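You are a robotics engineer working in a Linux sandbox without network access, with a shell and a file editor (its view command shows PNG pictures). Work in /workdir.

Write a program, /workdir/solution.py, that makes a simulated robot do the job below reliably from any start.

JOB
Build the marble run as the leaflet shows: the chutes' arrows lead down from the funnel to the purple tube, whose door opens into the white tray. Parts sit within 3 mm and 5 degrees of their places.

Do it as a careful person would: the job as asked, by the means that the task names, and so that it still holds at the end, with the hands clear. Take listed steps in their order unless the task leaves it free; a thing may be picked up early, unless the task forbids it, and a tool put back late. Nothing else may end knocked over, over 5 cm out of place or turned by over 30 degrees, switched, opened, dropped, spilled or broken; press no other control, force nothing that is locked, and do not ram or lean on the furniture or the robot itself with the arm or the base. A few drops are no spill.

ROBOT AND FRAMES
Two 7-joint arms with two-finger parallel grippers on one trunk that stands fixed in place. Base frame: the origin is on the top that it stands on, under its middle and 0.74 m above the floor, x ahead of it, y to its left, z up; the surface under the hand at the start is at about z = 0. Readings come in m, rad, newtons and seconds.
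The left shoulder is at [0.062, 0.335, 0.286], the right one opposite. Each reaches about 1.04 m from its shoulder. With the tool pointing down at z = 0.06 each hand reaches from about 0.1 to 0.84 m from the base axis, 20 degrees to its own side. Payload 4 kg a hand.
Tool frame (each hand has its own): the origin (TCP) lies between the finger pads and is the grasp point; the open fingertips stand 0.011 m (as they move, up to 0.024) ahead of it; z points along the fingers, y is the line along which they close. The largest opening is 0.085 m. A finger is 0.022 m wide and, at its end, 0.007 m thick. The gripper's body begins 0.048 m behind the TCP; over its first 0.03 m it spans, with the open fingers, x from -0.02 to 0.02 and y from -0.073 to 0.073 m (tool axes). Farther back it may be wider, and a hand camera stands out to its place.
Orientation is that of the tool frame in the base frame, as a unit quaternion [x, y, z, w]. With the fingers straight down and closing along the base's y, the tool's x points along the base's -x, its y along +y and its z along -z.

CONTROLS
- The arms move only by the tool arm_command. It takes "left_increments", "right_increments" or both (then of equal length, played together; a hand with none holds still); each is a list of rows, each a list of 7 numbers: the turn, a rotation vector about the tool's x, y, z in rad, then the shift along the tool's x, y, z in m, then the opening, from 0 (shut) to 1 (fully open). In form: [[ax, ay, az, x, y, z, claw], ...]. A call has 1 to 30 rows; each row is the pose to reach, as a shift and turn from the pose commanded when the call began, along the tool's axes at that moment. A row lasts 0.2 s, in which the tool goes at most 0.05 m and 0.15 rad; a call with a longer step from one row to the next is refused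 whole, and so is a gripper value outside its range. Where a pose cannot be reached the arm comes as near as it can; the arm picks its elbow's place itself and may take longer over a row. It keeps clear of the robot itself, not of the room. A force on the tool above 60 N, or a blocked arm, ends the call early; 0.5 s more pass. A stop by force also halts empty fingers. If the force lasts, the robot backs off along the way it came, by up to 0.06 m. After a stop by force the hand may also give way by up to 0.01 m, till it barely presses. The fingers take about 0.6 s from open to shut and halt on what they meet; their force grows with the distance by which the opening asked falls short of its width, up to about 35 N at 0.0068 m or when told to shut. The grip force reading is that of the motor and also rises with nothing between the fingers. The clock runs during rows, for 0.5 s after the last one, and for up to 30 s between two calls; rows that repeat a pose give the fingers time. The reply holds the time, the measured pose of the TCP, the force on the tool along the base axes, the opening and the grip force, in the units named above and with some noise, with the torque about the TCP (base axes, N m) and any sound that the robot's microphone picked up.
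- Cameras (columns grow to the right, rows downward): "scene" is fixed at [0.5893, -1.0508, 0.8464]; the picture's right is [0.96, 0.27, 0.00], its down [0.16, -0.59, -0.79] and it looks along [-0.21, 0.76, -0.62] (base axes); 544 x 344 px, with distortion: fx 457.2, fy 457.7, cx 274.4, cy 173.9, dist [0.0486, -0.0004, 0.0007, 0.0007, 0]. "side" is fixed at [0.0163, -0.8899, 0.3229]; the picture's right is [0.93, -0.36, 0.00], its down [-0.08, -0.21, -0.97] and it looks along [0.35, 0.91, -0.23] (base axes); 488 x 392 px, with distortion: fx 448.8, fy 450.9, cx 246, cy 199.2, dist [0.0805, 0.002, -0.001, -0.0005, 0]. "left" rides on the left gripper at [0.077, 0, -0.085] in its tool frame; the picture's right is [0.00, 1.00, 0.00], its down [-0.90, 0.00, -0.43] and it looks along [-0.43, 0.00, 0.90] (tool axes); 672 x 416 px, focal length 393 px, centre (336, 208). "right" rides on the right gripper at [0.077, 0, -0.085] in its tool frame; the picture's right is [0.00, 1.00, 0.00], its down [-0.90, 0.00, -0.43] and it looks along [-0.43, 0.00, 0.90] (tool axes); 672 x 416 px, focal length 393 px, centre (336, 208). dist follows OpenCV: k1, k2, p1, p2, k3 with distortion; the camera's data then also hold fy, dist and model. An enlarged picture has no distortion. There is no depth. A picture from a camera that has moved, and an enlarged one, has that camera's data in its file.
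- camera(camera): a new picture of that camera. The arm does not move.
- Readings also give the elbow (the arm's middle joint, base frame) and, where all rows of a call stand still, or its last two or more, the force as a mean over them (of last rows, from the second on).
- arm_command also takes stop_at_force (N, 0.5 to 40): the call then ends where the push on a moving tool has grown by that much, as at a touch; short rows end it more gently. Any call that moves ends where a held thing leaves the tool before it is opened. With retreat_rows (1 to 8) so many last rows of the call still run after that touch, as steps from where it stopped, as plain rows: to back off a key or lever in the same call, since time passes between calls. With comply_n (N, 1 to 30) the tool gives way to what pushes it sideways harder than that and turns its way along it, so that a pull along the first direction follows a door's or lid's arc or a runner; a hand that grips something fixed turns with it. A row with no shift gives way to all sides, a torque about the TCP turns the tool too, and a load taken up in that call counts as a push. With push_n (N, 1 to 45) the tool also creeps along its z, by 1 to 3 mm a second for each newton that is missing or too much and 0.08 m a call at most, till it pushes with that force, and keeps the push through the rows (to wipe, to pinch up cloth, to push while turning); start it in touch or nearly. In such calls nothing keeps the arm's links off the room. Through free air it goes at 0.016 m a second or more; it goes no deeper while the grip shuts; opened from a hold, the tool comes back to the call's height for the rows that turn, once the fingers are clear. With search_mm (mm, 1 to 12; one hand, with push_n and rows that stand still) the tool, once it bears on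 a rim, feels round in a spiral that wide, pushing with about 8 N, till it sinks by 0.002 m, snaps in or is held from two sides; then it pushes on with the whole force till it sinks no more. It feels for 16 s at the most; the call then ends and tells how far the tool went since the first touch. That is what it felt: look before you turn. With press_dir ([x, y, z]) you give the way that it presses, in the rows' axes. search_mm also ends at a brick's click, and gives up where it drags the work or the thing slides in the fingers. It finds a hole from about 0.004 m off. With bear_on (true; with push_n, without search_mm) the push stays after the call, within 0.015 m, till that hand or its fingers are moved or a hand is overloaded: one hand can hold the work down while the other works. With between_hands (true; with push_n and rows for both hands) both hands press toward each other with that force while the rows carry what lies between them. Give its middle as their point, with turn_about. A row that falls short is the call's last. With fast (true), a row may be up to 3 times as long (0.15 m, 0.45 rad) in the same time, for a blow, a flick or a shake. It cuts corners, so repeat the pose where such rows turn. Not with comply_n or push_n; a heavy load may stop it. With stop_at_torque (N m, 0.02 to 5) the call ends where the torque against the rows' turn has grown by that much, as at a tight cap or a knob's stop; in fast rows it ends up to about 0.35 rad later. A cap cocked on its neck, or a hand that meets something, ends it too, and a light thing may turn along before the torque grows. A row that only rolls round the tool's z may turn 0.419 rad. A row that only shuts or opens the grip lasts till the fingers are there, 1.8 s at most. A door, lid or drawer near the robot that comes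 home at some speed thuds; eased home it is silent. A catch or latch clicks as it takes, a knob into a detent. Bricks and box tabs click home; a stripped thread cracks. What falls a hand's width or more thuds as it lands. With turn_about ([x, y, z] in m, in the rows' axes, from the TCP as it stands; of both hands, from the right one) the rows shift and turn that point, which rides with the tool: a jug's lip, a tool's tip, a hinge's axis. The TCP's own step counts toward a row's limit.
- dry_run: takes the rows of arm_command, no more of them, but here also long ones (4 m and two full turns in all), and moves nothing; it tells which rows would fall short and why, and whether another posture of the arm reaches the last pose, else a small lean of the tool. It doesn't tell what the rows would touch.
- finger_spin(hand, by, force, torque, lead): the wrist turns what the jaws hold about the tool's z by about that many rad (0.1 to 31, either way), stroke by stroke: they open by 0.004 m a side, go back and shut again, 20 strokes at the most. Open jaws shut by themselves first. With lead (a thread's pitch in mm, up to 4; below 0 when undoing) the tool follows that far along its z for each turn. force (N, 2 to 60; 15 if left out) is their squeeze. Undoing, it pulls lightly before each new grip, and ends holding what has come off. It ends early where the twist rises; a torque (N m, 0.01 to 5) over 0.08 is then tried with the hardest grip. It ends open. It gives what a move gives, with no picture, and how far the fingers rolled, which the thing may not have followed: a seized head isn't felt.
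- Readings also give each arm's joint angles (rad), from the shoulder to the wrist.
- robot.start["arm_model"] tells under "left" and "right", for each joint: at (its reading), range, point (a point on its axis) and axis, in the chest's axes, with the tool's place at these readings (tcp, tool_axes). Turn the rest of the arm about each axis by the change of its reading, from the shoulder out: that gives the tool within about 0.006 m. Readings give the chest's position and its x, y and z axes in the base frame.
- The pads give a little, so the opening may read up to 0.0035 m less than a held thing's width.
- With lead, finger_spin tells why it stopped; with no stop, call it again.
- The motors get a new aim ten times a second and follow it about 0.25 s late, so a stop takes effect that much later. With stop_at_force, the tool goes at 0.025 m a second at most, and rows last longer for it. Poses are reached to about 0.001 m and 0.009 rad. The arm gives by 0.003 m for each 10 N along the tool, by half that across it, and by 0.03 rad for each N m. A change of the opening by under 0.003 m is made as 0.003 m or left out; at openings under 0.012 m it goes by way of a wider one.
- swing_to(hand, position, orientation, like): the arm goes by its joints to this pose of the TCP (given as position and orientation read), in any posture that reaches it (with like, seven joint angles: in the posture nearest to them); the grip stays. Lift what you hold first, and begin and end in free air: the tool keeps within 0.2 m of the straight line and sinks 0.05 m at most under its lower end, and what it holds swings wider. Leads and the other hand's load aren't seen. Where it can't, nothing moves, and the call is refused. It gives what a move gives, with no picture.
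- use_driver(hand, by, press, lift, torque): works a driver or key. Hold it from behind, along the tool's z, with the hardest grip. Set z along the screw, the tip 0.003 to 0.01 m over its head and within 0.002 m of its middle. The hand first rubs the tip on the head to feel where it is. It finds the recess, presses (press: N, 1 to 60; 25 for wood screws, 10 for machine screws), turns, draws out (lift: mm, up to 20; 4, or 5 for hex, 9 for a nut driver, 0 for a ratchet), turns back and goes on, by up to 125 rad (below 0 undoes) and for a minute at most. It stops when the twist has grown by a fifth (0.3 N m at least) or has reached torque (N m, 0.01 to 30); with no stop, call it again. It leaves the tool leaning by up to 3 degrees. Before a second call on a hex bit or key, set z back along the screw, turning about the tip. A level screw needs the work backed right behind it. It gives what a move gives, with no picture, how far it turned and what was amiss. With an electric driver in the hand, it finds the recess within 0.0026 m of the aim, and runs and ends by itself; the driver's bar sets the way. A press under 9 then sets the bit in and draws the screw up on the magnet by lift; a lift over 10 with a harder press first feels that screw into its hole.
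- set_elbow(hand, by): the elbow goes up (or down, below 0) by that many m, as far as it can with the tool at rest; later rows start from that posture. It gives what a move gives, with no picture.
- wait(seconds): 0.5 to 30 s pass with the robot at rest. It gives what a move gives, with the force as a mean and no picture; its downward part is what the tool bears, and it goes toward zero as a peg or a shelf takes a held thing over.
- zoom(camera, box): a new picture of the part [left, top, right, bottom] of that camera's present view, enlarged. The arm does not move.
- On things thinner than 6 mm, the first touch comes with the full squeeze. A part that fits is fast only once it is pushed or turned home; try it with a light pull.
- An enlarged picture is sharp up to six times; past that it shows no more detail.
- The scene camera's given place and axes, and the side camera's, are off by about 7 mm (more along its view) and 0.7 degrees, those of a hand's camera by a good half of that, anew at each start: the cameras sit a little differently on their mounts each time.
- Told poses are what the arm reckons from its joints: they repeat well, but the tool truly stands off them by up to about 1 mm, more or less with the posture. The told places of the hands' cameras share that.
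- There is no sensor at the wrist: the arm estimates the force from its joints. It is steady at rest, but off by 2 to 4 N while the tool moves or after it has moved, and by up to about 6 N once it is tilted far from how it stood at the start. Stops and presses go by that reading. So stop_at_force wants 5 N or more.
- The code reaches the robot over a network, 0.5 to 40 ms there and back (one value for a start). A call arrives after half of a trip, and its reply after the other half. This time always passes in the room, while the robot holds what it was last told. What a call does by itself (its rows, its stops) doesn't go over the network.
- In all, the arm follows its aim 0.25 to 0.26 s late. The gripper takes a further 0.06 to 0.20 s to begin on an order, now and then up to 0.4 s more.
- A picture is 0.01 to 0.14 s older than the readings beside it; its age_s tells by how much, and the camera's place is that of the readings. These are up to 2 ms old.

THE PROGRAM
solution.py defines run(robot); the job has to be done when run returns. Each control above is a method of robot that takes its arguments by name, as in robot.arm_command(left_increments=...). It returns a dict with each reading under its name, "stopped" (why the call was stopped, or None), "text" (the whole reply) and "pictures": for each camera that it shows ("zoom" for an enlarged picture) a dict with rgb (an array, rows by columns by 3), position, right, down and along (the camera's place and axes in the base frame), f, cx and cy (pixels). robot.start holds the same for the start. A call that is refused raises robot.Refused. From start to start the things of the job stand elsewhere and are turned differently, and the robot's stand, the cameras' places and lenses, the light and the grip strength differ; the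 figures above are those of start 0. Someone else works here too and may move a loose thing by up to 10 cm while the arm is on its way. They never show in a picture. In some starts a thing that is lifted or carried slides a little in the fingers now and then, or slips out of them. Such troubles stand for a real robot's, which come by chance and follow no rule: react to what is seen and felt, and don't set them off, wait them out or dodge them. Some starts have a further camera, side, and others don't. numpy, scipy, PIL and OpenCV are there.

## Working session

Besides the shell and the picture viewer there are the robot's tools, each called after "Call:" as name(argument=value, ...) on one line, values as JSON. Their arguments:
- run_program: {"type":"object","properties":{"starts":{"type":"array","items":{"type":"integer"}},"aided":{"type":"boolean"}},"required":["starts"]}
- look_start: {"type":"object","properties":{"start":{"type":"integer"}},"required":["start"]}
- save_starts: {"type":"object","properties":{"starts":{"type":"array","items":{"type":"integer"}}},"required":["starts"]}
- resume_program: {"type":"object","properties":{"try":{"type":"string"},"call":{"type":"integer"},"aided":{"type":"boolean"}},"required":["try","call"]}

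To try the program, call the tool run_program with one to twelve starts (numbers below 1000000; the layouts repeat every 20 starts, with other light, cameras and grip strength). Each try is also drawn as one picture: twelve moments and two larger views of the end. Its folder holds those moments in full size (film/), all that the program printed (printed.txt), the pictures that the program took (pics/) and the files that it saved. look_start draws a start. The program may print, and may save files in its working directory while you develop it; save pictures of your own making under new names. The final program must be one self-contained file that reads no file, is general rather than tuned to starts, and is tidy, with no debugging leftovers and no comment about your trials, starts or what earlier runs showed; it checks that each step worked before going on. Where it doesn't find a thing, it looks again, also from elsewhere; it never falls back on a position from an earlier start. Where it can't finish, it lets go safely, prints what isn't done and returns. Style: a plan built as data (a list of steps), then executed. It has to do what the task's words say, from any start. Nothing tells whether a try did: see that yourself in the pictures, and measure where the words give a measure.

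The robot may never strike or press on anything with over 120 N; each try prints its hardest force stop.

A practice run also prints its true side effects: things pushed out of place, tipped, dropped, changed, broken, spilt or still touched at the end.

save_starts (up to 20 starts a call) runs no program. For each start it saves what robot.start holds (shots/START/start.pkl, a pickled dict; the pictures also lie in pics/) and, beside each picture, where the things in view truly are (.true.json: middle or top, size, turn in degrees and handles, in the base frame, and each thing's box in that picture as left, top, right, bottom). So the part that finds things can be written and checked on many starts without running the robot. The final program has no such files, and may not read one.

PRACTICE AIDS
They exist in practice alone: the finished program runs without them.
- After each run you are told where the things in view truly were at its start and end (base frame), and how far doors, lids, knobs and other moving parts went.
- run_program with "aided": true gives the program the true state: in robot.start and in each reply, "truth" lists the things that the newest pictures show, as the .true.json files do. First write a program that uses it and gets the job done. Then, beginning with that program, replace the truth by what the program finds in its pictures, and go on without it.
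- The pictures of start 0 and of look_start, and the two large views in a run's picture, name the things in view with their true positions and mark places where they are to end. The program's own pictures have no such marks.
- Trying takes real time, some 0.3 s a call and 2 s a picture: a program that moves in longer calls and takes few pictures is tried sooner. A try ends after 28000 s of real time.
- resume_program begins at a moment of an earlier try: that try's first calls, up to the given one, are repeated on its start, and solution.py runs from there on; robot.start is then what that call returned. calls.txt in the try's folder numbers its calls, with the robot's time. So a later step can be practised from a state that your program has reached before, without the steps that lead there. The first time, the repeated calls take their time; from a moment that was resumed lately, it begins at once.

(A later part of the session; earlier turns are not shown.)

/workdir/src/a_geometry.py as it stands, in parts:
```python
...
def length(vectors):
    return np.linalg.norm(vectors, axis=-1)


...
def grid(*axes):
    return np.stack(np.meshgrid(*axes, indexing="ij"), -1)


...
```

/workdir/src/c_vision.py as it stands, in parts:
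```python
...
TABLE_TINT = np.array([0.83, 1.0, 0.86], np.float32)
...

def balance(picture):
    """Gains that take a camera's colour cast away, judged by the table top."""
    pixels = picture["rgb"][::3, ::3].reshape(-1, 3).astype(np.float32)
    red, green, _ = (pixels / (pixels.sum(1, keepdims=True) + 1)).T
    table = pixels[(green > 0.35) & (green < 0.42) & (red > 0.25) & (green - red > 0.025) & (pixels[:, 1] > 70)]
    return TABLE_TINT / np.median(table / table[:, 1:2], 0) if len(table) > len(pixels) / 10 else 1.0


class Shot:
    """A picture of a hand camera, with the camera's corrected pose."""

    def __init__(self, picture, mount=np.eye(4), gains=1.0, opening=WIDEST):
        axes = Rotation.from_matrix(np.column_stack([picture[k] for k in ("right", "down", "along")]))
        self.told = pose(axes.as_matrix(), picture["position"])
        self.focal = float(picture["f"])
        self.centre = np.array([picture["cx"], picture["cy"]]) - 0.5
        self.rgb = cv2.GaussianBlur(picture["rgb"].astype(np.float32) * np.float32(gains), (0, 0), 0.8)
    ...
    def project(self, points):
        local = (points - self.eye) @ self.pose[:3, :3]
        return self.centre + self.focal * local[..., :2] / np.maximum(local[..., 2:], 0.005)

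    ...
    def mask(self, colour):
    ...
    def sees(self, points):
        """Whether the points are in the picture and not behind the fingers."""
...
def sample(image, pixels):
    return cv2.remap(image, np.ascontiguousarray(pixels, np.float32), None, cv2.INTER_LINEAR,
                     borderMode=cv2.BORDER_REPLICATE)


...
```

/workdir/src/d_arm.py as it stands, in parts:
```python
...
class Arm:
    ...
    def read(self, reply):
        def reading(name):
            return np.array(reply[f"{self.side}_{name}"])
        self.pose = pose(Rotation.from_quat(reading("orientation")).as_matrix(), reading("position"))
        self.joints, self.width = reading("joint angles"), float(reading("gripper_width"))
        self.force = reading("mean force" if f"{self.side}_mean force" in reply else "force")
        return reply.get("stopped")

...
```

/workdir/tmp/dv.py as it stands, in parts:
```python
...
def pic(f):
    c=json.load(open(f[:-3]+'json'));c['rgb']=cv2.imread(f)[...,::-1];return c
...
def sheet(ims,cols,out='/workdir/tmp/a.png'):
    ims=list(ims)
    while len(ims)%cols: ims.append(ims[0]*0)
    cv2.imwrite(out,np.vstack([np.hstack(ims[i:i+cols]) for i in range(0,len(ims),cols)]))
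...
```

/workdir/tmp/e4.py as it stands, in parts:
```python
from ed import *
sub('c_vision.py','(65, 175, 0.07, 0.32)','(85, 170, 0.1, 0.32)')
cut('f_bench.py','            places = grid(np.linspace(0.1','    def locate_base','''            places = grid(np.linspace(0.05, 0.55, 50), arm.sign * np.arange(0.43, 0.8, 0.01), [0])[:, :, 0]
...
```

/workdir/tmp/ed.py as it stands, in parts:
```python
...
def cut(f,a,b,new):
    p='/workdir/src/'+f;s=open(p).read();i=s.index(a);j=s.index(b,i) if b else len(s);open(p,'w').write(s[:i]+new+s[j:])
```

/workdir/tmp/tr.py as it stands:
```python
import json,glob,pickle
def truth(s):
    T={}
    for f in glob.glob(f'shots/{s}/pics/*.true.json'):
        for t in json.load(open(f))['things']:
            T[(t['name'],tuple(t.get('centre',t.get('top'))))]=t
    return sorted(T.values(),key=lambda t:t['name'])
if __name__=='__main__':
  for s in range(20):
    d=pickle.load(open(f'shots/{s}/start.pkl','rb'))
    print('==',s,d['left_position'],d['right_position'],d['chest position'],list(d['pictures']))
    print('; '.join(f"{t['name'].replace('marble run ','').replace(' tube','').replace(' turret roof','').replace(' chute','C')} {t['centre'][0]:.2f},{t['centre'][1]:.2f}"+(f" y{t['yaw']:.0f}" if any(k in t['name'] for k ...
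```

```bash
cd /workdir && cat src/g_plan.py src/h_build.py
```

```text
# ---------------------------------------------------------------------------- choosing grasps

# Width between the fingers, height of the gripped point, and how far the fingertips reach past it.
HOLDS = {"tube": (0.036, 0.030, 0.014), "chute": (0.026, 0.022, 0.012),
         "roof": (0.036, 0.0145, 0.005), "funnel": (0.0565, 0.032, 0.012)}
TILTS = np.radians([0, 12, -12, 24, -24, 36, -36, 45, -45, 54, 62])
PLAY = 0.012  # how much wider than a part the fingers open
HOVER = 0.068
Grasp = namedtuple("Grasp", "cost arm tool width body goals final")


def hovers(tools):
    """The two poses over each tool pose from which the camera sees past the fingers to the seat."""
    above = shifted(tools, Z * HOVER)
    above[..., :2, 3] -= 0.12 * tools[..., :2, 2] * (tools[..., 2:3, 0] > 0)
    return np.array([above @ pose(place=Y * aside) for aside in (-0.055, 0.055)])


def side_grips(body):
    """Tool poses that hold the part by its sides, each with its width and how awkward it is."""
    width, height, past = HOLDS[body.form]
    if body.fallen:
        yaws = heading(body.pose[:, 2]) + YAWS[::12]
    elif body.shape is EXIT:
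        yaws = heading(-body.pose[:, 0]) + np.linspace(-0.5, 0.5, 5)
    else:
        yaws = heading(body.pose[:, 0]) + YAWS[::1 if body.round else 12]
    if body.lean > 3:
        yaws = heading(body.pose[:, 0]) + YAWS
    floor = apply(body.pose, body.shape.corners)[:, 2].min() + (0.003 if body.fallen else 0.0095)
    for yaw, tilt in itertools.product(yaws, TILTS):
        axes = pointing(yaw, tilt)
        tip = apply(body.pose, Z * height) + axes[:, 2] * past
        tip[2] = max(tip[2], floor + 0.011 * abs(np.sin(tilt)))
        yield pose(axes, tip - axes[:, 2] * fingertip(width)), width, 2 * abs(tilt)


def end_grips(chute):
    """Grips along a chute, on a mouth or a spigot. With these it can also be rolled over."""
    for end, aside, tilt in itertools.product((-1, 1), (-1, 1), TILTS):
        axes = pointing(heading(chute.pose[:, 0]) + aside * np.pi / 2, tilt)
        _, across, up = axes[:, 2] @ chute.pose[:3, :3]
        width, height = (0.036, 0.033 + 0.011 * abs(across)) if up < 0.1 else (0.0294, 0.007 - 0.011 * abs(across))
        tip = apply(chute.pose, (end * SPAN / 2, 0.009 * across, height))
        yield pose(axes, tip - axes[:, 2] * fingertip(width)), width, 1 + 2 * abs(tilt)


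def grips(body, final=True):
    """The grips that the part allows. A final grip is one with which it can be built in."""
    chute = body.form == "chute"
    found = [] if chute and body.fallen else list(side_grips(body))
    found += end_grips(body) if chute and not final else []
    return [np.array(column) for column in zip(*found)]


def cheapest(costs, surcharge, limit=np.inf):
    """The lowest cost plus surcharge under the limit, and its index. Surcharges are worked out on demand."""
    lowest, best = np.inf, None
    for index in np.argsort(costs):
        if costs[index] >= min(lowest, limit):
            break
        total = costs[index] + surcharge(index)
        if total < min(lowest, limit):
            lowest, best = total, index
    return lowest, best


class Planner(Bench):
    def goal_poses(self, step):
        goal = self.goal(step)
        return np.array([goal.spun(yaw).pose for yaw in (YAWS if goal.round else [0])])

    def crowding(self, tool, width, bodies, wish=0.001):
        """What speaks against the open hand being there; infinite where it would hit something."""
        local = gripper_points(width + PLAY)
        points = apply(tool, local)
        margins = 0.1 * np.clip(length(local) - 0.04, 0, 0.08)
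        gap = (self.clearance(points, bodies) - margins).min()
        if gap < 0.001 or (points[:, 2] - margins).min() < 0.002:
            return np.inf
        low = points[points[:, 2] < CARRY][::3]
        wider = low + 0.008 * unit((low - tool[:3, 3]) * (1, 1, 0))
        return 3 * max(0, 1 - gap / wish) ** 2 + self.doubt(np.vstack([low, wider])).sum() / 25

    def placing_strain(self, arm, tools, start):
        roll = np.abs(arm.posture(tools)[..., 6] - arm.posture(start)[..., None, 6])
        lean = np.arccos(np.clip(-tools[..., 2, 2], -1, 1))
        costs = self.strain(arm, np.array([tools, *hovers(tools)])).max(0) + 0.08 * roll + 0.5 * lean
        return np.where((lean < 1.1) & (np.abs(tools[..., 2, 1]) < 0.25), costs, np.inf)

    def best_goal(self, arm, goals):
        """The best of the goals for the part in the hand; or None."""
        tools, others = goals @ inverse(arm.load.pose), self.neighbours(arm.load.moved(arm.pose))
        _, index = cheapest(self.placing_strain(arm, tools, arm.pose),
                            lambda index: self.crowding(tools[index], arm.load_width, others))
        return None if index is None else goals[index]

    def arms_grasp(self, arm, body, goals, final, limit):
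        tools, widths, costs = grips(body, final)
        costs += self.strain(arm, np.array([tools, shifted(tools, Z * CARRY)])).max(0)
        costs += 0.08 * np.abs(arm.posture(tools)[:, 6] - arm.joints[6]) + length(body.middle - arm.pose[:3, 3])
        tools, widths, costs = (column[costs < limit] for column in (tools, widths, costs))
        placing = goals @ (inverse(body.pose) @ tools)[:, None]
        strains, others = self.placing_strain(arm, placing, tools), self.neighbours(body)

        def surcharge(index):
            taking = self.crowding(tools[index], widths[index], others, 0.015)
            setting, _ = cheapest(strains[index] - strains[index].min() + taking,
                                  lambda goal: self.crowding(placing[index, goal], widths[index], others))
            return setting

        cost, index = cheapest(costs + strains.min(1, initial=np.inf), surcharge, limit)
        return None if index is None else Grasp(cost, arm, tools[index], widths[index], body, goals, final)

    def best_grasp(self, bodies, goals, final=True):
        """The best way to take one of the bodies so that the same arm can set it at one of the goals; or None."""
        best = None
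        for body, arm in itertools.product(bodies, self.arms):
            best = self.arms_grasp(arm, body, goals, final, best.cost if best else np.inf) or best
        return best

    def free_poses(self, body, roll):
        """Poses in which the part could rest on bare table with room around it."""
        cell, corner = 0.01, np.array([0, -0.5, 0])
        places = corner + grid(np.arange(65), np.arange(105), [0.5])[:, :, 0] * cell
        bare = ~ndimage.binary_opening(self.doubt(places) > 0, np.ones((2, 2)))
        bare &= self.clearance(places, self.neighbours(body)) > 0
        room = ndimage.distance_transform_edt(bare).T * cell
        dice = np.random.default_rng(0)
        spots = dice.uniform((0.12, -0.35, -np.pi), (self.depths.min() - 0.04, 0.45, np.pi), (1500, 3))
        rests = itertools.cycle([resting(body.kind, side * roll, 0, (0, 0, 0)).pose for side in (1, -1)])
        poses = np.array([pose(turn(Z, yaw), (x, y, 0)) @ next(rests) for x, y, yaw in spots])
        gaps = np.array([lookup(room, (apply(rest, body.shape.corners) - corner)[:, :2] / cell).min() for rest in poses])
        order = np.argsort(0.05 * length(spots[:, :2] - MIDDLE) - np.minimum(gaps, 0.05))
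        return poses[order[gaps[order] > 0.015][:80]]

    def stopovers(self, body, roll, goals):
        """Places on the table from which the part, resting that way, is easily taken to one of the goals."""
        onward = [self.best_grasp([Body(body.kind, rest)], goals, final=roll == 0)
                  for rest in self.free_poses(body, roll)]
        onward = sorted(filter(None, onward), key=lambda grasp: grasp.cost)[:30]
        return np.reshape([grasp.body.pose for grasp in onward if grasp.cost < onward[0].cost + 0.8], (-1, 4, 4))

    def route(self, body, goals):
        """The first grasp on the part's way to one of the goals; or None.

        Where no arm can do it well in one go, the part is set down in between, and a fallen
        part is turned a quarter toward upright each time."""
        direct = None if body.fallen else self.best_grasp([body], goals)
        if direct and direct.cost < 2.6:
            return direct
        for roll in [0, np.pi / 2, np.pi][:1 + body.fallen + (body.lean > 2.5)]:
            goals = self.stopovers(body, roll, goals)
            grasp = self.best_grasp([body], goals, final=False)
            if grasp and not (direct and direct.cost < grasp.cost + 0.8):
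                return grasp
        return direct


# ---------------------------------------------------------------------------- building

ATTEMPTS = 8


class Displaced(Trouble):
    """The base or the tower is not as it was."""


def crossing(eyes, points):
    """The point nearest to the rays from the eyes through the points, and how far it is from them."""
    across = [np.eye(3) - np.outer(ray, ray) for ray in unit(np.subtract(points, eyes))]
    point = np.linalg.solve(sum(across), sum(a @ eye for a, eye in zip(across, eyes)))
    return point, length(across[0] @ (point - eyes[0]))


def top_of(body):
    return apply(body.pose, Z * body.shape.rims[0, 0])


class Builder(Planner):
    @property
    def holder(self):
        return next((arm for arm in self.arms if arm.load), None)

    def choose(self, kind, goals):
        """Which part of the kind to go for, with which arm and from which side. Fallen ones come first."""
        sightings = self.sightings[kind]
        strays = [body for body, *_ in sightings if body.fallen or ground_under(body.middle, self.base)[2]]
        bodies = [body.spun(spin) for body, _, turned, _ in sightings
                  for spin in ([0] if turned else YAWS[::12 if body.form == "chute" else 4])]
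        grasp = None if strays else self.best_grasp(bodies, goals)
        if grasp:
            return grasp.body, grasp.arm, heading(grasp.tool[:, 0])
        body = (strays or bodies)[0]
        arm = min(self.arms, key=lambda arm: abs(length((body.middle - arm.shoulder)[:2]) - 0.42))
        return body, arm, heading(body.middle - arm.shoulder)

    def inspect(self, body, arm, yaw):
        """Looks closely, from side after side, until the part's pose is plain. Gives None if it isn't there."""
        for aside in (0, 2.1, -2.1, -1.05, 1.05, 3.1):
            arm, view = self.lookout(arm, body.middle, yaw + aside)
            arm.claw = (HOLDS[body.form][0] + PLAY) / WIDEST
            self.travel(arm, view)
            self.forget(body)
            found = [sighting for sighting in self.absorb(arm.look())
                     if sighting.body.kind == body.kind and length(sighting.body.middle - body.middle) < 0.025]
            if not found:
                break
            body, mark, turned, _ = found[0]
            if mark > 0.65 and (turned or body.fallen):
                return body
        return None

    def fetch(self, step):
        """Picks up a part for the step, by way of the table where it has to be turned or passed on."""
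        for _ in range(8):
            self.account_for(step.kind)
            goals = self.goal_poses(step)
            body = self.inspect(*self.choose(step.kind, goals))
            if body:
                grasp = self.route(body, goals)
                if grasp is None:
                    raise Trouble(f"no hand can take the {step.kind} where it is")
                self.take(self.aimed(grasp))
                if grasp.final:
                    return grasp.arm
                self.put_down(grasp.arm, grasp.goals)
        raise Trouble(f"no {step.kind} was seen well enough to take it")

    def approach(self, grasp):
        grasp.arm.claw = (grasp.width + PLAY) / WIDEST
        self.travel(grasp.arm, shifted(grasp.tool, Z * 0.05))

    def aimed(self, grasp):
        """Goes right over the part, and gives the grasp corrected by a last look."""
        self.approach(grasp)
        body, shot = grasp.body, grasp.arm.look()
        spin = [Z * 0.05] if body.form == "chute" or np.sin(body.lean) > 0.4 else []
        seen, support = fit(shot, body, freedom([X * 0.006, Y * 0.006], spin), self.built)
        self.forget(body)
        if support < 0.45 or gone(shot, seen):
            raise Trouble(f"the {body.kind} is no longer where it was")
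        return grasp._replace(tool=seen.pose @ inverse(body.pose) @ grasp.tool, body=seen)

    def take(self, grasp):
        _, arm, tool, width, body, *_ = grasp
        if arm.move(shifted(tool, Z * 0.042), tool, speed=0.025, stop_at_force=8):
            raise Trouble(f"the hand met something on its way down to the {body.kind}")
        arm.grip(width - 0.009)
        arm.load, arm.load_width = body.moved(inverse(arm.pose)), width
        if not arm.holding:
            raise Trouble(f"the fingers did not close on the {body.kind} as they should")
        if arm.move(shifted(tool, Z * 0.06), speed=0.08) or not arm.holding:
            raise Trouble(f"the {body.kind} did not come up with the hand")

    def regard_load(self, arm, shot=None):
        """Measures how the part sits in the fingers now."""
        shot = shot or arm.look(apply(arm.pose @ arm.load.pose, arm.load.shape.corners * 1.3 - Z * 0.006))
        held = arm.load.moved(shot.tool)
        across, axis = shot.tool[:3, 1], held.pose[:3, 2]
        ahead = np.cross(across, axis)
        spin = [axis * {CHUTE: 0.03, EXIT: 0.2}[held.shape]] if not held.round else []
        for wide in (1, 2.5):
            ways = freedom([ahead * 0.007 * wide, across * 0.003, axis * 0.007 * wide], [across * 0.15 * wide] + spin)
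            slid = fit(shot, held, ways)
            if slid.support > 0.65:
                break
        unslid = fit(shot, held, freedom([ahead * 0.003, across * 0.003, axis * 0.0007], [across * 0.006] + spin))
        change = np.abs(apply(slid.body.pose, held.shape.corners) - apply(unslid.body.pose, held.shape.corners)).max()
        found = slid if slid.support > unslid.support + 0.05 and change > 0.001 else unslid
        if found.support < 0.45:
            raise Trouble(f"the {held.kind} is not to be seen in the fingers")
        arm.load = found.body.moved(inverse(shot.tool))

    def release(self, arm):
        arm.grip(min(WIDEST, arm.width + PLAY))
        arm.load = None
        arm.move(shifted(arm.pose, Z * HOVER), speed=0.08)

    def put_down(self, arm, goals=None):
        """Sets the held part on the table, at one of the goals if it can, else wherever there is room."""
        held = arm.load.moved(arm.pose)
        goal = None if goals is None else self.best_goal(arm, goals)
        for roll in (0, np.pi / 2, np.pi):
            if goal is None:
                goal = self.best_goal(arm, self.free_poses(held, roll))
        if goal is None:
            raise Trouble(f"there is no room to put the {held.kind} down")
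        self.travel(arm, shifted(goal @ inverse(arm.load.pose), Z * 0.055))
        with contextlib.suppress(Trouble):
            self.regard_load(arm)
        tool = goal @ inverse(arm.load.pose)
        if not arm.move(shifted(tool, Z * 0.045), shifted(tool, Z * 0.006), speed=0.025, stop_at_force=8):
            arm.move(shifted(tool, -Z * 0.002), speed=0.008, stop_at_force=5)
        self.release(arm)
        self.sightings[held.kind].insert(0, Sighting(Body(held.kind, goal), 0.75, not held.fallen, 1.0))

    def locate(self, arm, tool, marks):
        """Looks from two sides over the tool pose. Gives how far each mark's top is from its place; or None."""
        eyes, tops = [], []
        for view in sorted(hovers(tool), key=lambda view: length((view - arm.pose)[:3, 3])):
            if not eyes:
                self.travel(arm, view)
            elif arm.move(view, speed=0.12, rest=1):
                raise Trouble("the hand stopped over the tower")
            area = [top_of(mark) + circle(mark.shape.radius + 0.012, 0, 12) for mark in marks]
            shot = arm.look(np.vstack(area + [apply(body.pose, body.shape.corners) for body in arm.carried]))
            if arm.load:
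                self.regard_load(arm, shot)
            fits = [fit(shot, mark, freedom([X * 0.009, Y * 0.009]), arm.carried
                        + [body for body in self.built if body.pose[2, 3] > mark.pose[2, 3] + 0.01]) for mark in marks]
            if min(support for _, support in fits) < 0.5:
                return None
            eyes.append(shot.eye)
            tops.append([top_of(mark) for mark, _ in fits])
        tops, gaps = zip(*(crossing(eyes, points) for points in zip(*tops)))
        return np.subtract(tops, [top_of(mark) for mark in marks]) if max(gaps) < 0.001 else None

    def rims_under(self, step):
        for column in step.columns:
            below = [self.goal(old) for old in self.done if old.level == step.level - 1 and column in old.columns]
            kind, level = (f"{below[0].colour} rim", below[0].pose[2, 3]) if below else ("wooden socket", 0)
            yield Body(kind, self.base.pose @ pose(place=(*SOCKETS[column], level)))

    def measure_seat(self, arm, step, goal):
        """Gives the goal pose as the rims under it really stand, and moves the base's pose along."""
        rims = list(self.rims_under(step))
        offsets = self.locate(arm, goal @ inverse(arm.load.pose), rims)
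        if offsets is None or np.abs(offsets[:, 2]).max() > 0.0035:
            raise Displaced(f"the seat of the {step.kind} is not where it was")
        twist = np.cross(goal[:3, 0], offsets[-1] - offsets[0])[2] / SPAN
        change = shifted(about(goal[:3, 3], turn(Z, twist)), offsets.mean(0) * (1, 1, 0))
        self.base = self.base.moved(change)
        return shifted(change @ goal, Z * offsets[:, 2].mean())

    def insert(self, arm, tool):
        """Lowers the part into its seat, feeling round for it where it catches on the rim."""
        arm.move(shifted(tool, Z * 0.011), speed=0.02, rest=1)
        for spiral in (None, 2, 3, 5):
            if not arm.holding:
                break
            if spiral:
                arm.command([arm.pose] * 2, push_n=8, search_mm=spiral, press_dir=(-arm.pose[2, :3]).tolist())
            else:
                arm.move(shifted(tool, Z * 0.009), shifted(tool, -Z * 0.002), speed=0.006, stop_at_force=5)
            if arm.pose[2, 3] - tool[2, 3] < 0.0025:
                return True
        return False

    def place(self, arm, step):
        goal = self.best_goal(arm, self.goal_poses(step))
        if goal is None:
            self.put_down(arm)
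            raise Trouble(f"the {step.kind} can't be set in its place as it is held")
        seat = self.measure_seat(arm, step, goal)
        tool = seat @ inverse(arm.load.pose)
        if arm.move(shifted(tool, Z * HOVER), shifted(tool, Z * 0.022), speed=0.1):
            raise Trouble("the hand stopped over the seat")
        self.regard_load(arm)
        if not self.insert(arm, seat @ inverse(arm.load.pose)):
            raise Trouble(f"the {step.kind} did not go into its seat")
        self.release(arm)

    def sits(self, step):
        """Whether the step's part is seen in its place, by the nearer hand or else by the other."""
        body = self.goal(step)
        marks = [body] if body.form in ("roof", "funnel") else \
            [Body(f"{body.colour} rim", body.pose @ pose(place=axis)) for axis in body.shape.axes]
        tools, _, costs = grips(body)
        for arm in sorted(self.arms, key=lambda arm: length(arm.pose[:3, 3] - body.middle)):
            total = costs + self.placing_strain(arm, tools, arm.pose)
            offsets = self.locate(arm, tools[total.argmin()], marks) if np.isfinite(total.min()) else None
            if offsets is not None and np.abs(offsets[:, 2]).max() < 0.003:
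                return True
        return False

    def confirm(self, step):
        """Checks a built part, and takes it out again if it doesn't sit."""
        if not self.sits(step):
            self.done.remove(step)
            grasp = self.best_grasp([self.goal(step)], self.goal_poses(step))
            if grasp:
                self.approach(grasp)
                self.take(grasp)
            raise Trouble(f"the {step.kind} did not sit as it should")

    def review(self):
        """Checks the parts that nothing stands on; what is wrong further down shows in them too."""
        for step in list(self.done):
            if not any(other.level > step.level and set(other.columns) & set(step.columns) for other in self.done):
                self.confirm(step)

    def do(self, step):
        if self.holder and self.holder.load.kind != step.kind:
            self.put_down(self.holder)
        self.place(self.holder or self.fetch(step), step)
        self.done.append(step)
        self.tower_top = max(self.tower_top, SOCKET_TOP + LEVEL * (step.level + 1))
        if len(self.done) < len(PLAN):
            self.confirm(step)
        else:
            self.review()

    def lift_clear(self):
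        for arm in self.arms:
            if not arm.holding:
                arm.load = None
            if arm.pose[2, 3] < 0.35 and arm.load:
                arm.move(shifted(arm.pose, Z * 0.03), speed=0.08)
            elif arm.pose[2, 3] < 0.35:
                self.release(arm)

    def recover(self, trouble, count):
        """Gets into a state from which the step can be tried again."""
        self.lift_clear()
        if isinstance(trouble, Displaced) and not self.locate_base([shot for _, shot in self.pictures(SURVEY)]):
            raise Trouble("the base is not to be seen")
        if count % 2 == 0:
            if self.holder:
                self.put_down(self.holder)
            if isinstance(trouble, Displaced):
                self.review()

    def prepare(self):
        for count in itertools.count(1):
            try:
                self.wake()
                return self.get_bearings()
            except Trouble as trouble:
                if count == 3:
                    raise
                print(f"Looking again, as {trouble}.")

    def build(self):
        counts, pending = Counter(), None
        while len(self.done) < len(PLAN):
            step = next(step for step in PLAN if step not in self.done)
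            try:
                trouble, pending = pending, None
                if trouble:
                    self.recover(trouble, counts[step])
                else:
                    self.do(step)
            except Trouble as trouble:
                counts[step] += 1
                if counts[step] == ATTEMPTS:
                    raise
                print(f"Trying again, as {trouble}.")
                pending = trouble

    def stand_back(self):
        """Puts down what is still held, and takes the hands away."""
        with contextlib.suppress(Trouble):
            self.lift_clear()
            if self.holder:
                self.put_down(self.holder)
        for arm in self.arms:
            with contextlib.suppress(Trouble):
                self.fly(arm, self.parking(arm))


def run(robot):
    builder = Builder(robot)
    try:
        builder.prepare()
        builder.build()
    except Trouble as trouble:
        print(f"Giving up, as {trouble}.")
    builder.stand_back()
    for step in PLAN:
        if step not in builder.done:
            print(f"Not done: the {step.kind} on level {step.level + 1}, over the {' and '.join(step.columns)} socket.")
    if len(builder.done) == len(PLAN):
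        print("The marble run is built.")
```

```bash
cd /workdir && cat src/z_dev.py tmp/dv.py tmp/ed.py tmp/lg.sh; ls runs; nproc
```

```text
import time as _time, traceback as _tb
np.set_printoptions(precision=2, suppress=True, linewidth=200)
_LOG = open('log.txt', 'w'); _S = {'n': 0, 't': 0, 'pics': 0}
def log(*a): print('[%d %.0f]' % (_S['n'], _S['t']), *a, file=_LOG, flush=True)
def _wrap(cls, name, after=None, before=None):
    old = getattr(cls, name)
    def new(self, *a, **k):
        b = before(self, *a, **k) if before else None
        try: r = old(self, *a, **k)
        except Trouble as e:
            if not getattr(e, 'logged', 0): log('TROUBLE', name, e); e.logged = 1
            raise
        if after: after(self, r, b, *a, **k)
        return r
    setattr(cls, name, new)
def _b(b): return '%s %s yaw %.1f lean %.1f' % (b.kind, (b.middle / MM).round(1), np.degrees(heading(b.pose[:, 0])), np.degrees(b.lean))
_fit = fit; _V = [False]
def fit(shot, body, ways, others=()):
    r = _fit(shot, body, ways, others)
    if _tb.extract_stack(limit=2)[0].name not in ('sight', 'socket_rays', '<genexpr>'):
        log('    fit', body.kind, 'd(tool)', (r.body.pose - body.pose)[:3, 3] @ shot.tool[:3, :3] / MM, 'r', np.degrees(rotation_vector(r.body.pose @ inverse(body.pose)) @ shot.tool[:3, :3]), 'sup %.2f' % r.support)
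    return r
_wrap(Bench, 'calibrate', lambda s, r, b, arm: log('cal', arm.side, arm.mount[:3, 3] / MM, rotation_vector(arm.mount) * 1e3, _b(s.base), list(s.room.values())))
_wrap(Bench, 'get_bearings', lambda s, r, b: [log('  ', _b(x.body), '%.2f' % x.mark, x.turned) for v in s.sightings.values() for x in v])
_wrap(Bench, 'fly'); _wrap(Bench, 'account_for', lambda s, r, b, k: b and log('  found', [(_b(x.body), round(float(x.mark), 2)) for x in s.sightings[k]]), lambda s, k: len(s.sightings[k]) < s.wanted[k] and (log('SEARCH', k) or 1))
_wrap(Builder, 'do', before=lambda s, step: log('=====', step))
_wrap(Builder, 'fetch'); _wrap(Builder, 'place'); _wrap(Builder, 'recover', before=lambda s, *a: log('RECOVER', a[1:])); _wrap(Builder, 'sits', lambda s, r, b, step: log('  SITS', step.kind, r))
_wrap(Builder, 'locate_base', lambda s, r, b, shots: log('BASE', r, s.base and _b(s.base)))
_wrap(Builder, 'inspect', lambda s, r, b, body, arm, yaw: log('inspect', arm.side, _b(body), '->', r and (_b(r), [round(float(x.mark), 2) for x in s.sightings[r.kind] if x.body is r])))
_wrap(Builder, 'take', lambda s, r, b, g: log('picked w', g.arm.width), lambda s, g: log('pick', g.arm.side, 'cost %.2f' % g.cost, 'yaw %.0f tilt %.0f' % (np.degrees(heading(g.tool[:, 0])), np.degrees(np.arcsin(g.tool[2, 0])))))
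_wrap(Builder, 'put_down', lambda s, r, b, arm, *a: log('PUT', _b(s.sightings[b][0].body), 'tilt %.0f' % np.degrees(np.arcsin(arm.pose[2, 0]))), lambda s, arm, *a: arm.load.kind)
_wrap(Builder, 'regard_load', lambda s, r, b, arm, *a: log('  load', arm.load.pose[:3, 3] / MM, np.degrees(arm.load.pose[:2, 2]), 'SLID' if np.abs(apply(arm.load.pose, b.shape.corners) - apply(b.pose, b.shape.corners)).max() > .003 else ''), lambda s, arm, *a: arm.load)
_wrap(Builder, 'locate', lambda s, r, b, arm, tool, marks: log('  seat' if arm.load else '  CHECK', None if r is None else r.ravel() / MM))
def _ins0(s, arm, tool, *a): _V[0] = (tool,)
def _ins1(s, r, b, arm, tool, *a): _V[0] = False; log('  INSERT', r, (arm.pose - tool)[:3, 3] @ tool[:3, :3] / MM)
_wrap(Builder, 'insert', _ins1, _ins0)
def _cmd(s, r, b, tools, **k):
    if _V[0]: log('    cmd', (s.pose - _V[0][0])[:3, 3] @ _V[0][0][:3, :3] / MM, 'f', s.force, 'search' if 'search_mm' in k else '', (r or '')[:150])
    elif r: log('    STOP', s.side, r, s.pose[:3, 3], s.force, s.width, s.joints)
_wrap(Arm, 'command', _cmd)
class _Robot:
    def __init__(s, r): s.r = r
    def __getattr__(s, k):
        v = getattr(s.r, k)
        if k in ('start', 'Refused'): return v
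        def call(**kw):
            _S['n'] += 1; o = v(**kw); _S['t'] = o.get('clock', _S['t']); _S['pics'] += len(o['pictures'])
            if 'sound' in o['text'] or 'heard' in o['text']: log('SOUND', [l for l in o['text'].split('\n') if 'sound' in l or 'heard' in l])
            if 'search_mm' in kw: log('    text', o['text'].split('chest axes')[-1].split('\n', 1)[-1][:300])
            return o
        return call
_run = run
def run(robot):
    t = _time.time()
    try: _run(_Robot(robot))
    finally: log('END real %.0f cpu %.0f pics %d' % (_time.time() - t, _time.process_time(), _S['pics']))
import glob,json,sys,time,pickle
sys.path.insert(0,'/workdir/tmp')
for _f in sorted(glob.glob('/workdir/src/[a-y]_*.py')): exec(compile(open(_f).read(),_f,'exec'))
from tr import truth
np.set_printoptions(precision=2,suppress=True,linewidth=170)
def pic(f):
    c=json.load(open(f[:-3]+'json'));c['rgb']=cv2.imread(f)[...,::-1];return c
KIND={'marble run base':'wooden base','purple exit tube':'purple tube','pink turret roof':'pink roof'}
def tbodies(s):
    out=[]
    for t in truth(s%20):
        k=KIND.get(t['name'],t['name'])
        if k.split()[-1] in SHAPES: out.append(Body(k,pose(turn(Z,np.radians(t['yaw'])),[*t['centre'][:2],0])))
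    return out
def draw(shot,bodies,others=(),up=2,crop=True,size=400):
    im=cv2.resize(np.clip(shot.rgb[...,::-1]*1.3,0,255).astype(np.uint8),None,fx=up,fy=up,interpolation=cv2.INTER_CUBIC);al=[]
    for b in bodies:
        _,px,_=visible_edges(shot,b,others);al.append(px)
        for p in (px+.5)*up-.5: cv2.circle(im,tuple((p*8).round().astype(int)),6,(255,255,255) if b.form!='base' else (0,0,255),-1,cv2.LINE_AA,3)
    if crop and al and len(np.vstack(al)):
        px=np.vstack(al)*up;c=(px.min(0)+px.max(0))/2;h=int((px.max(0)-px.min(0)).max()*1.15)+10
        im=cv2.getRectSubPix(im,(h,h),tuple(map(float,c)))
    if crop: im=cv2.resize(im,(size,size),interpolation=cv2.INTER_AREA)
    return im
def sheet(ims,cols,out='/workdir/tmp/a.png'):
    ims=list(ims)
    while len(ims)%cols: ims.append(ims[0]*0)
    cv2.imwrite(out,np.vstack([np.hstack(ims[i:i+cols]) for i in range(0,len(ims),cols)]))
import re
def runinfo(run):
    L=open(f'/workdir/runs/{run}/log.txt').read();M={};G={}
    for side,a,b in re.findall(r'cal (\w+) \[(.*?)\] \[(.*?)\]',L):
        M[side]=pose(turn(np.array(b.split(),float)*1e-3,1),np.array(a.split(),float)*MM)
        G[side]=balance(pic(sorted(glob.glob(f'/workdir/runs/{run}/pics/*{side}.png'))[1]))
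    return M,G
def rshot(run,name,opening=.052,side=None):
    M,G=runinfo(run);side=side or name.split('_')[1].split('.')[0]
    return Shot(pic(f'/workdir/runs/{run}/pics/{name}'+('' if name.endswith('png') else '.png')),M[side],G[side],opening)
def sub(f,a,b,n=1):
    p='/workdir/src/'+f;s=open(p).read();assert s.count(a)>=1,(f,a);assert n!=1 or s.count(a)==1,('many',f,a);open(p,'w').write(s.replace(a,b))
def cut(f,a,b,new):
    p='/workdir/src/'+f;s=open(p).read();i=s.index(a);j=s.index(b,i) if b else len(s);open(p,'w').write(s[:i]+new+s[j:])
#!/bin/sh
# brief log
grep -E "=====|TROUBLE|STOP|SOUND|SEARCH|search|pick |END|$2NOTHING" runs/$1/log.txt | sed -e "s/Step(kind=//; s/stopped in row.*//; s/np.float64//" | cut -c1-${3:-150}
002_start0
003_start0
004_start0
005_start0
006_start0
006_start1
006_start2
006_start3
006_start4
006_start5
006_start6
006_start7
006_start8
006_start9
007_start0
008_start0
009_start0
010_start0
011_start10
011_start11
011_start12
011_start13
011_start14
011_start15
011_start16
011_start17
011_start18
011_start19
011_start6
012_start1
012_start11
012_start2
012_start7
013_start15
013_start17
2
```

```bash
cd /workdir && ls runs/013_start17/pics | head -30; ls shots | head -50; ls shots/17/pics; cat > tmp/wb.py <<'E'
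exec(open('/workdir/tmp/dv.py').read())
ims=[]
for s in range(40):
    for side in ('left','right'):
        f=glob.glob(f'/workdir/shots/{s}/pics/*{side}.png')[0]
        ims.append(cv2.resize(cv2.imread(f),(168,104),interpolation=cv2.INTER_AREA))
sheet(ims,10)
E
python3 tmp/wb.py
```

```text
000_left.json
000_left.png
000_right.json
000_right.png
000_scene.json
000_scene.png
000_side.json
000_side.png
008_left.json
008_left.png
010_left.json
010_left.png
012_left.json
012_left.png
016_right.json
016_right.png
018_right.json
018_right.png
020_right.json
020_right.png
023_zoom.json
023_zoom.png
025_zoom.json
025_zoom.png
028_zoom.json
028_zoom.png
036_zoom.json
036_zoom.png
038_zoom.json
038_zoom.png
0
1
10
11
12
13
14
15
16
17
18
19
2
20
21
22
23
24
25
26
27
28
29
3
30
31
32
33
34
35
36
37
38
39
4
5
6
7
8
9
000_left.json
000_left.png
000_left.true.json
000_right.json
000_right.png
000_right.true.json
000_scene.json
000_scene.png
000_scene.true.json
000_side.json
000_side.png
000_side.true.json
```

View /workdir/tmp/a.png

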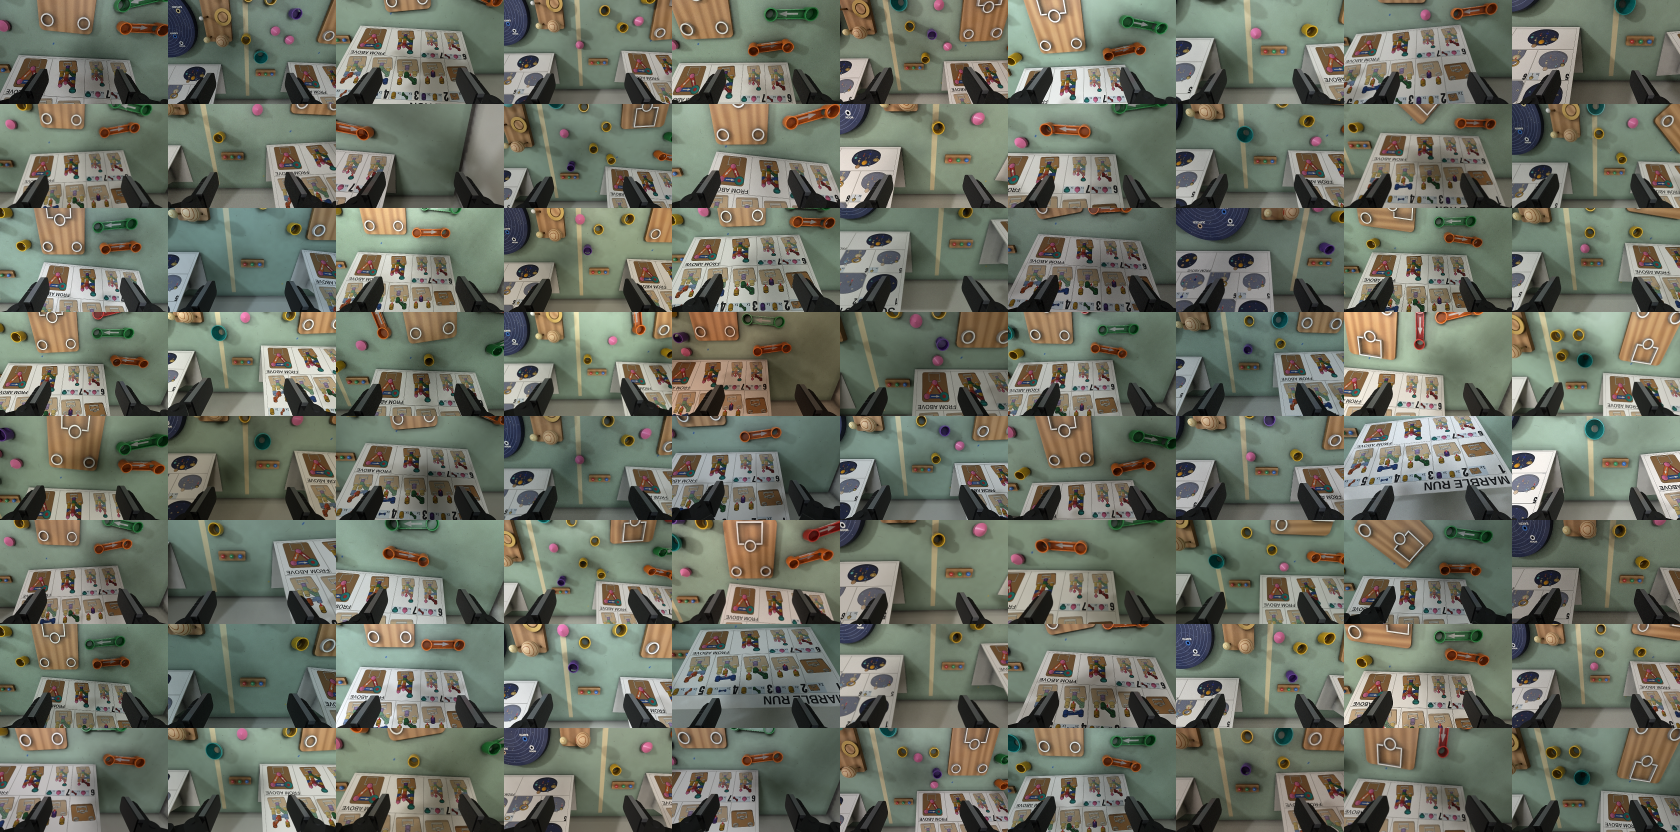

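```bash
cd /workdir && cat > tmp/wb.py <<'E'
exec(open('/workdir/tmp/dv.py').read())
ims=[]
for run in ['010_start0','012_start1','012_start11','012_start2','012_start7','013_start15','013_start17']:
    for side in ('left','right'):
        for f in sorted(glob.glob(f'/workdir/runs/{run}/pics/*{side}.png'))[1:4]:
            ims.append(cv2.resize(cv2.imread(f),(280,173),interpolation=cv2.INTER_AREA))
sheet(ims,6)
E
python3 tmp/wb.py; ls runs/011_start10/pics runs/006_start3/pics | head -60
```

```text
runs/006_start3/pics:
000_left.json
000_left.png
000_right.json
000_right.png
000_scene.json
000_scene.png
000_side.json
000_side.png
007_left.json
007_left.png
009_left.json
009_left.png
011_left.json
011_left.png
015_zoom.json
015_zoom.png
019_zoom.json
019_zoom.png
023_zoom.json
023_zoom.png
026_zoom.json
026_zoom.png
030_zoom.json
030_zoom.png
033_right.json
033_right.png
035_right.json
035_right.png
037_right.json
037_right.png
041_zoom.json
041_zoom.png
045_zoom.json
045_zoom.png
049_zoom.json
049_zoom.png
052_zoom.json
052_zoom.png
056_zoom.json
056_zoom.png
058_right.json
058_right.png

runs/011_start10/pics:
000_left.json
000_left.png
000_right.json
000_right.png
000_scene.json
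000_scene.png
000_side.json
000_side.png
008_right.json
008_right.png
```

View /workdir/tmp/a.png

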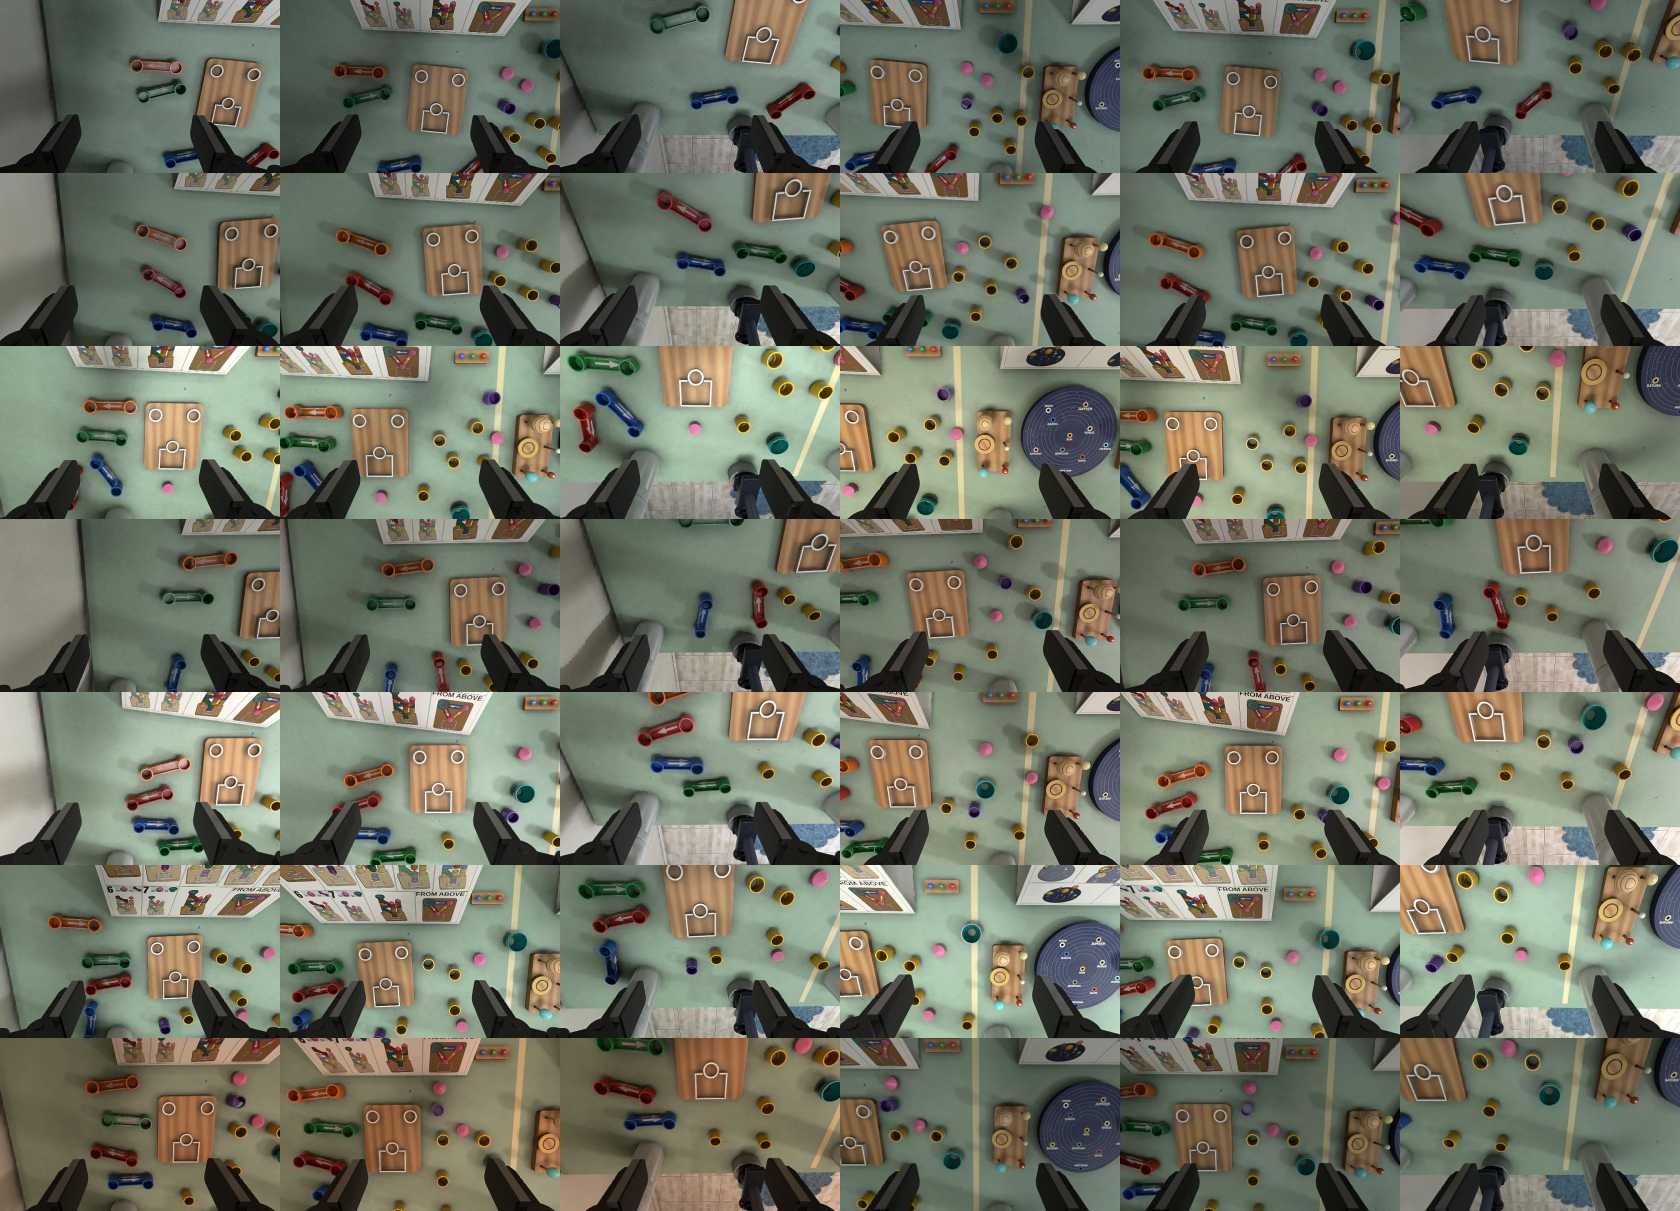

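```bash
cd /workdir && cat > tmp/e20.py <<'E'
exec(open('/workdir/tmp/ed.py').read())
cut('c_vision.py','def balance(picture):','class Shot:','''def balance(picture):
    """Gains that take a camera's colour cast away. The commonest tint in front of the robot is the table's."""
    shot = Shot(picture)
    places = grid(np.arange(0.1, 0.45, 0.005), np.arange(-0.35, 0.35, 0.005), [0]).reshape(-1, 3)
    colours = sample(shot.rgb, shot.project(places[shot.sees(places)])[None])[0] + 0.5
    tints = colours / colours[:, 1:2]
    for _ in range(4):
        apart = length(tints - np.median(tints, 0))
        tints = tints[apart <= np.percentile(apart, 80)]
    return TABLE_TINT / np.median(tints, 0)


''')
E
python3 tmp/e20.py; cat > tmp/wb.py <<'E'
exec(open('/workdir/tmp/dv.py').read())
COL={'yellow':(0,255,255),'orange':(0,128,255),'red':(0,0,255),'pink':(200,150,255),'purple':(160,0,130),'blue':(255,0,0),'teal':(200,200,0),'green':(0,200,0),'wooden':(60,90,130),'table':(90,110,90)}
def classes(sh):
    o=np.zeros(sh.size+(3,),np.uint8)
    for c in list(COL)[::-1]: o[sh.mask(c)]=COL[c]
    return o
if __name__=='__main__':
  ims=[]
  for run in ['010_start0','012_start2','013_start17']:
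    for side in ('left','right'):
        fs=sorted(glob.glob(f'/workdir/runs/{run}/pics/*{side}.png'))[1:4];g=balance(pic(fs[0]));print(run,side,g,[balance(pic(f)) for f in fs[1:]])
        for f in fs:
            sh=Shot(pic(f),gains=g)
            ims.append(cv2.resize(np.clip(sh.rgb[...,::-1],0,255).astype(np.uint8),(280,173),interpolation=cv2.INTER_AREA))
            ims.append(cv2.resize(classes(sh),(280,173),interpolation=cv2.INTER_AREA))
  sheet(ims,6)
E
python3 tmp/wb.py
```

```text
010_start0 left [0.96 1.   0.94] [array([0.96, 1.  , 0.94], dtype=float32), array([0.96, 1.  , 0.94], dtype=float32)]
010_start0 right [0.97 1.   0.95] [array([0.96, 1.  , 0.95], dtype=float32), array([0.97, 1.  , 0.96], dtype=float32)]
012_start2 left [0.95 1.   0.99] [array([0.94, 1.  , 0.99], dtype=float32), array([0.95, 1.  , 0.99], dtype=float32)]
012_start2 right [0.9 1.  1. ] [array([0.9, 1. , 1. ], dtype=float32), array([0.9, 1. , 1. ], dtype=float32)]
013_start17 left [0.79 1.   1.09] [array([0.79, 1.  , 1.09], dtype=float32), array([0.79, 1.  , 1.1 ], dtype=float32)]
013_start17 right [0.96 1.   0.99] [array([0.95, 1.  , 1.  ], dtype=float32), array([0.96, 1.  , 0.99], dtype=float32)]
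```

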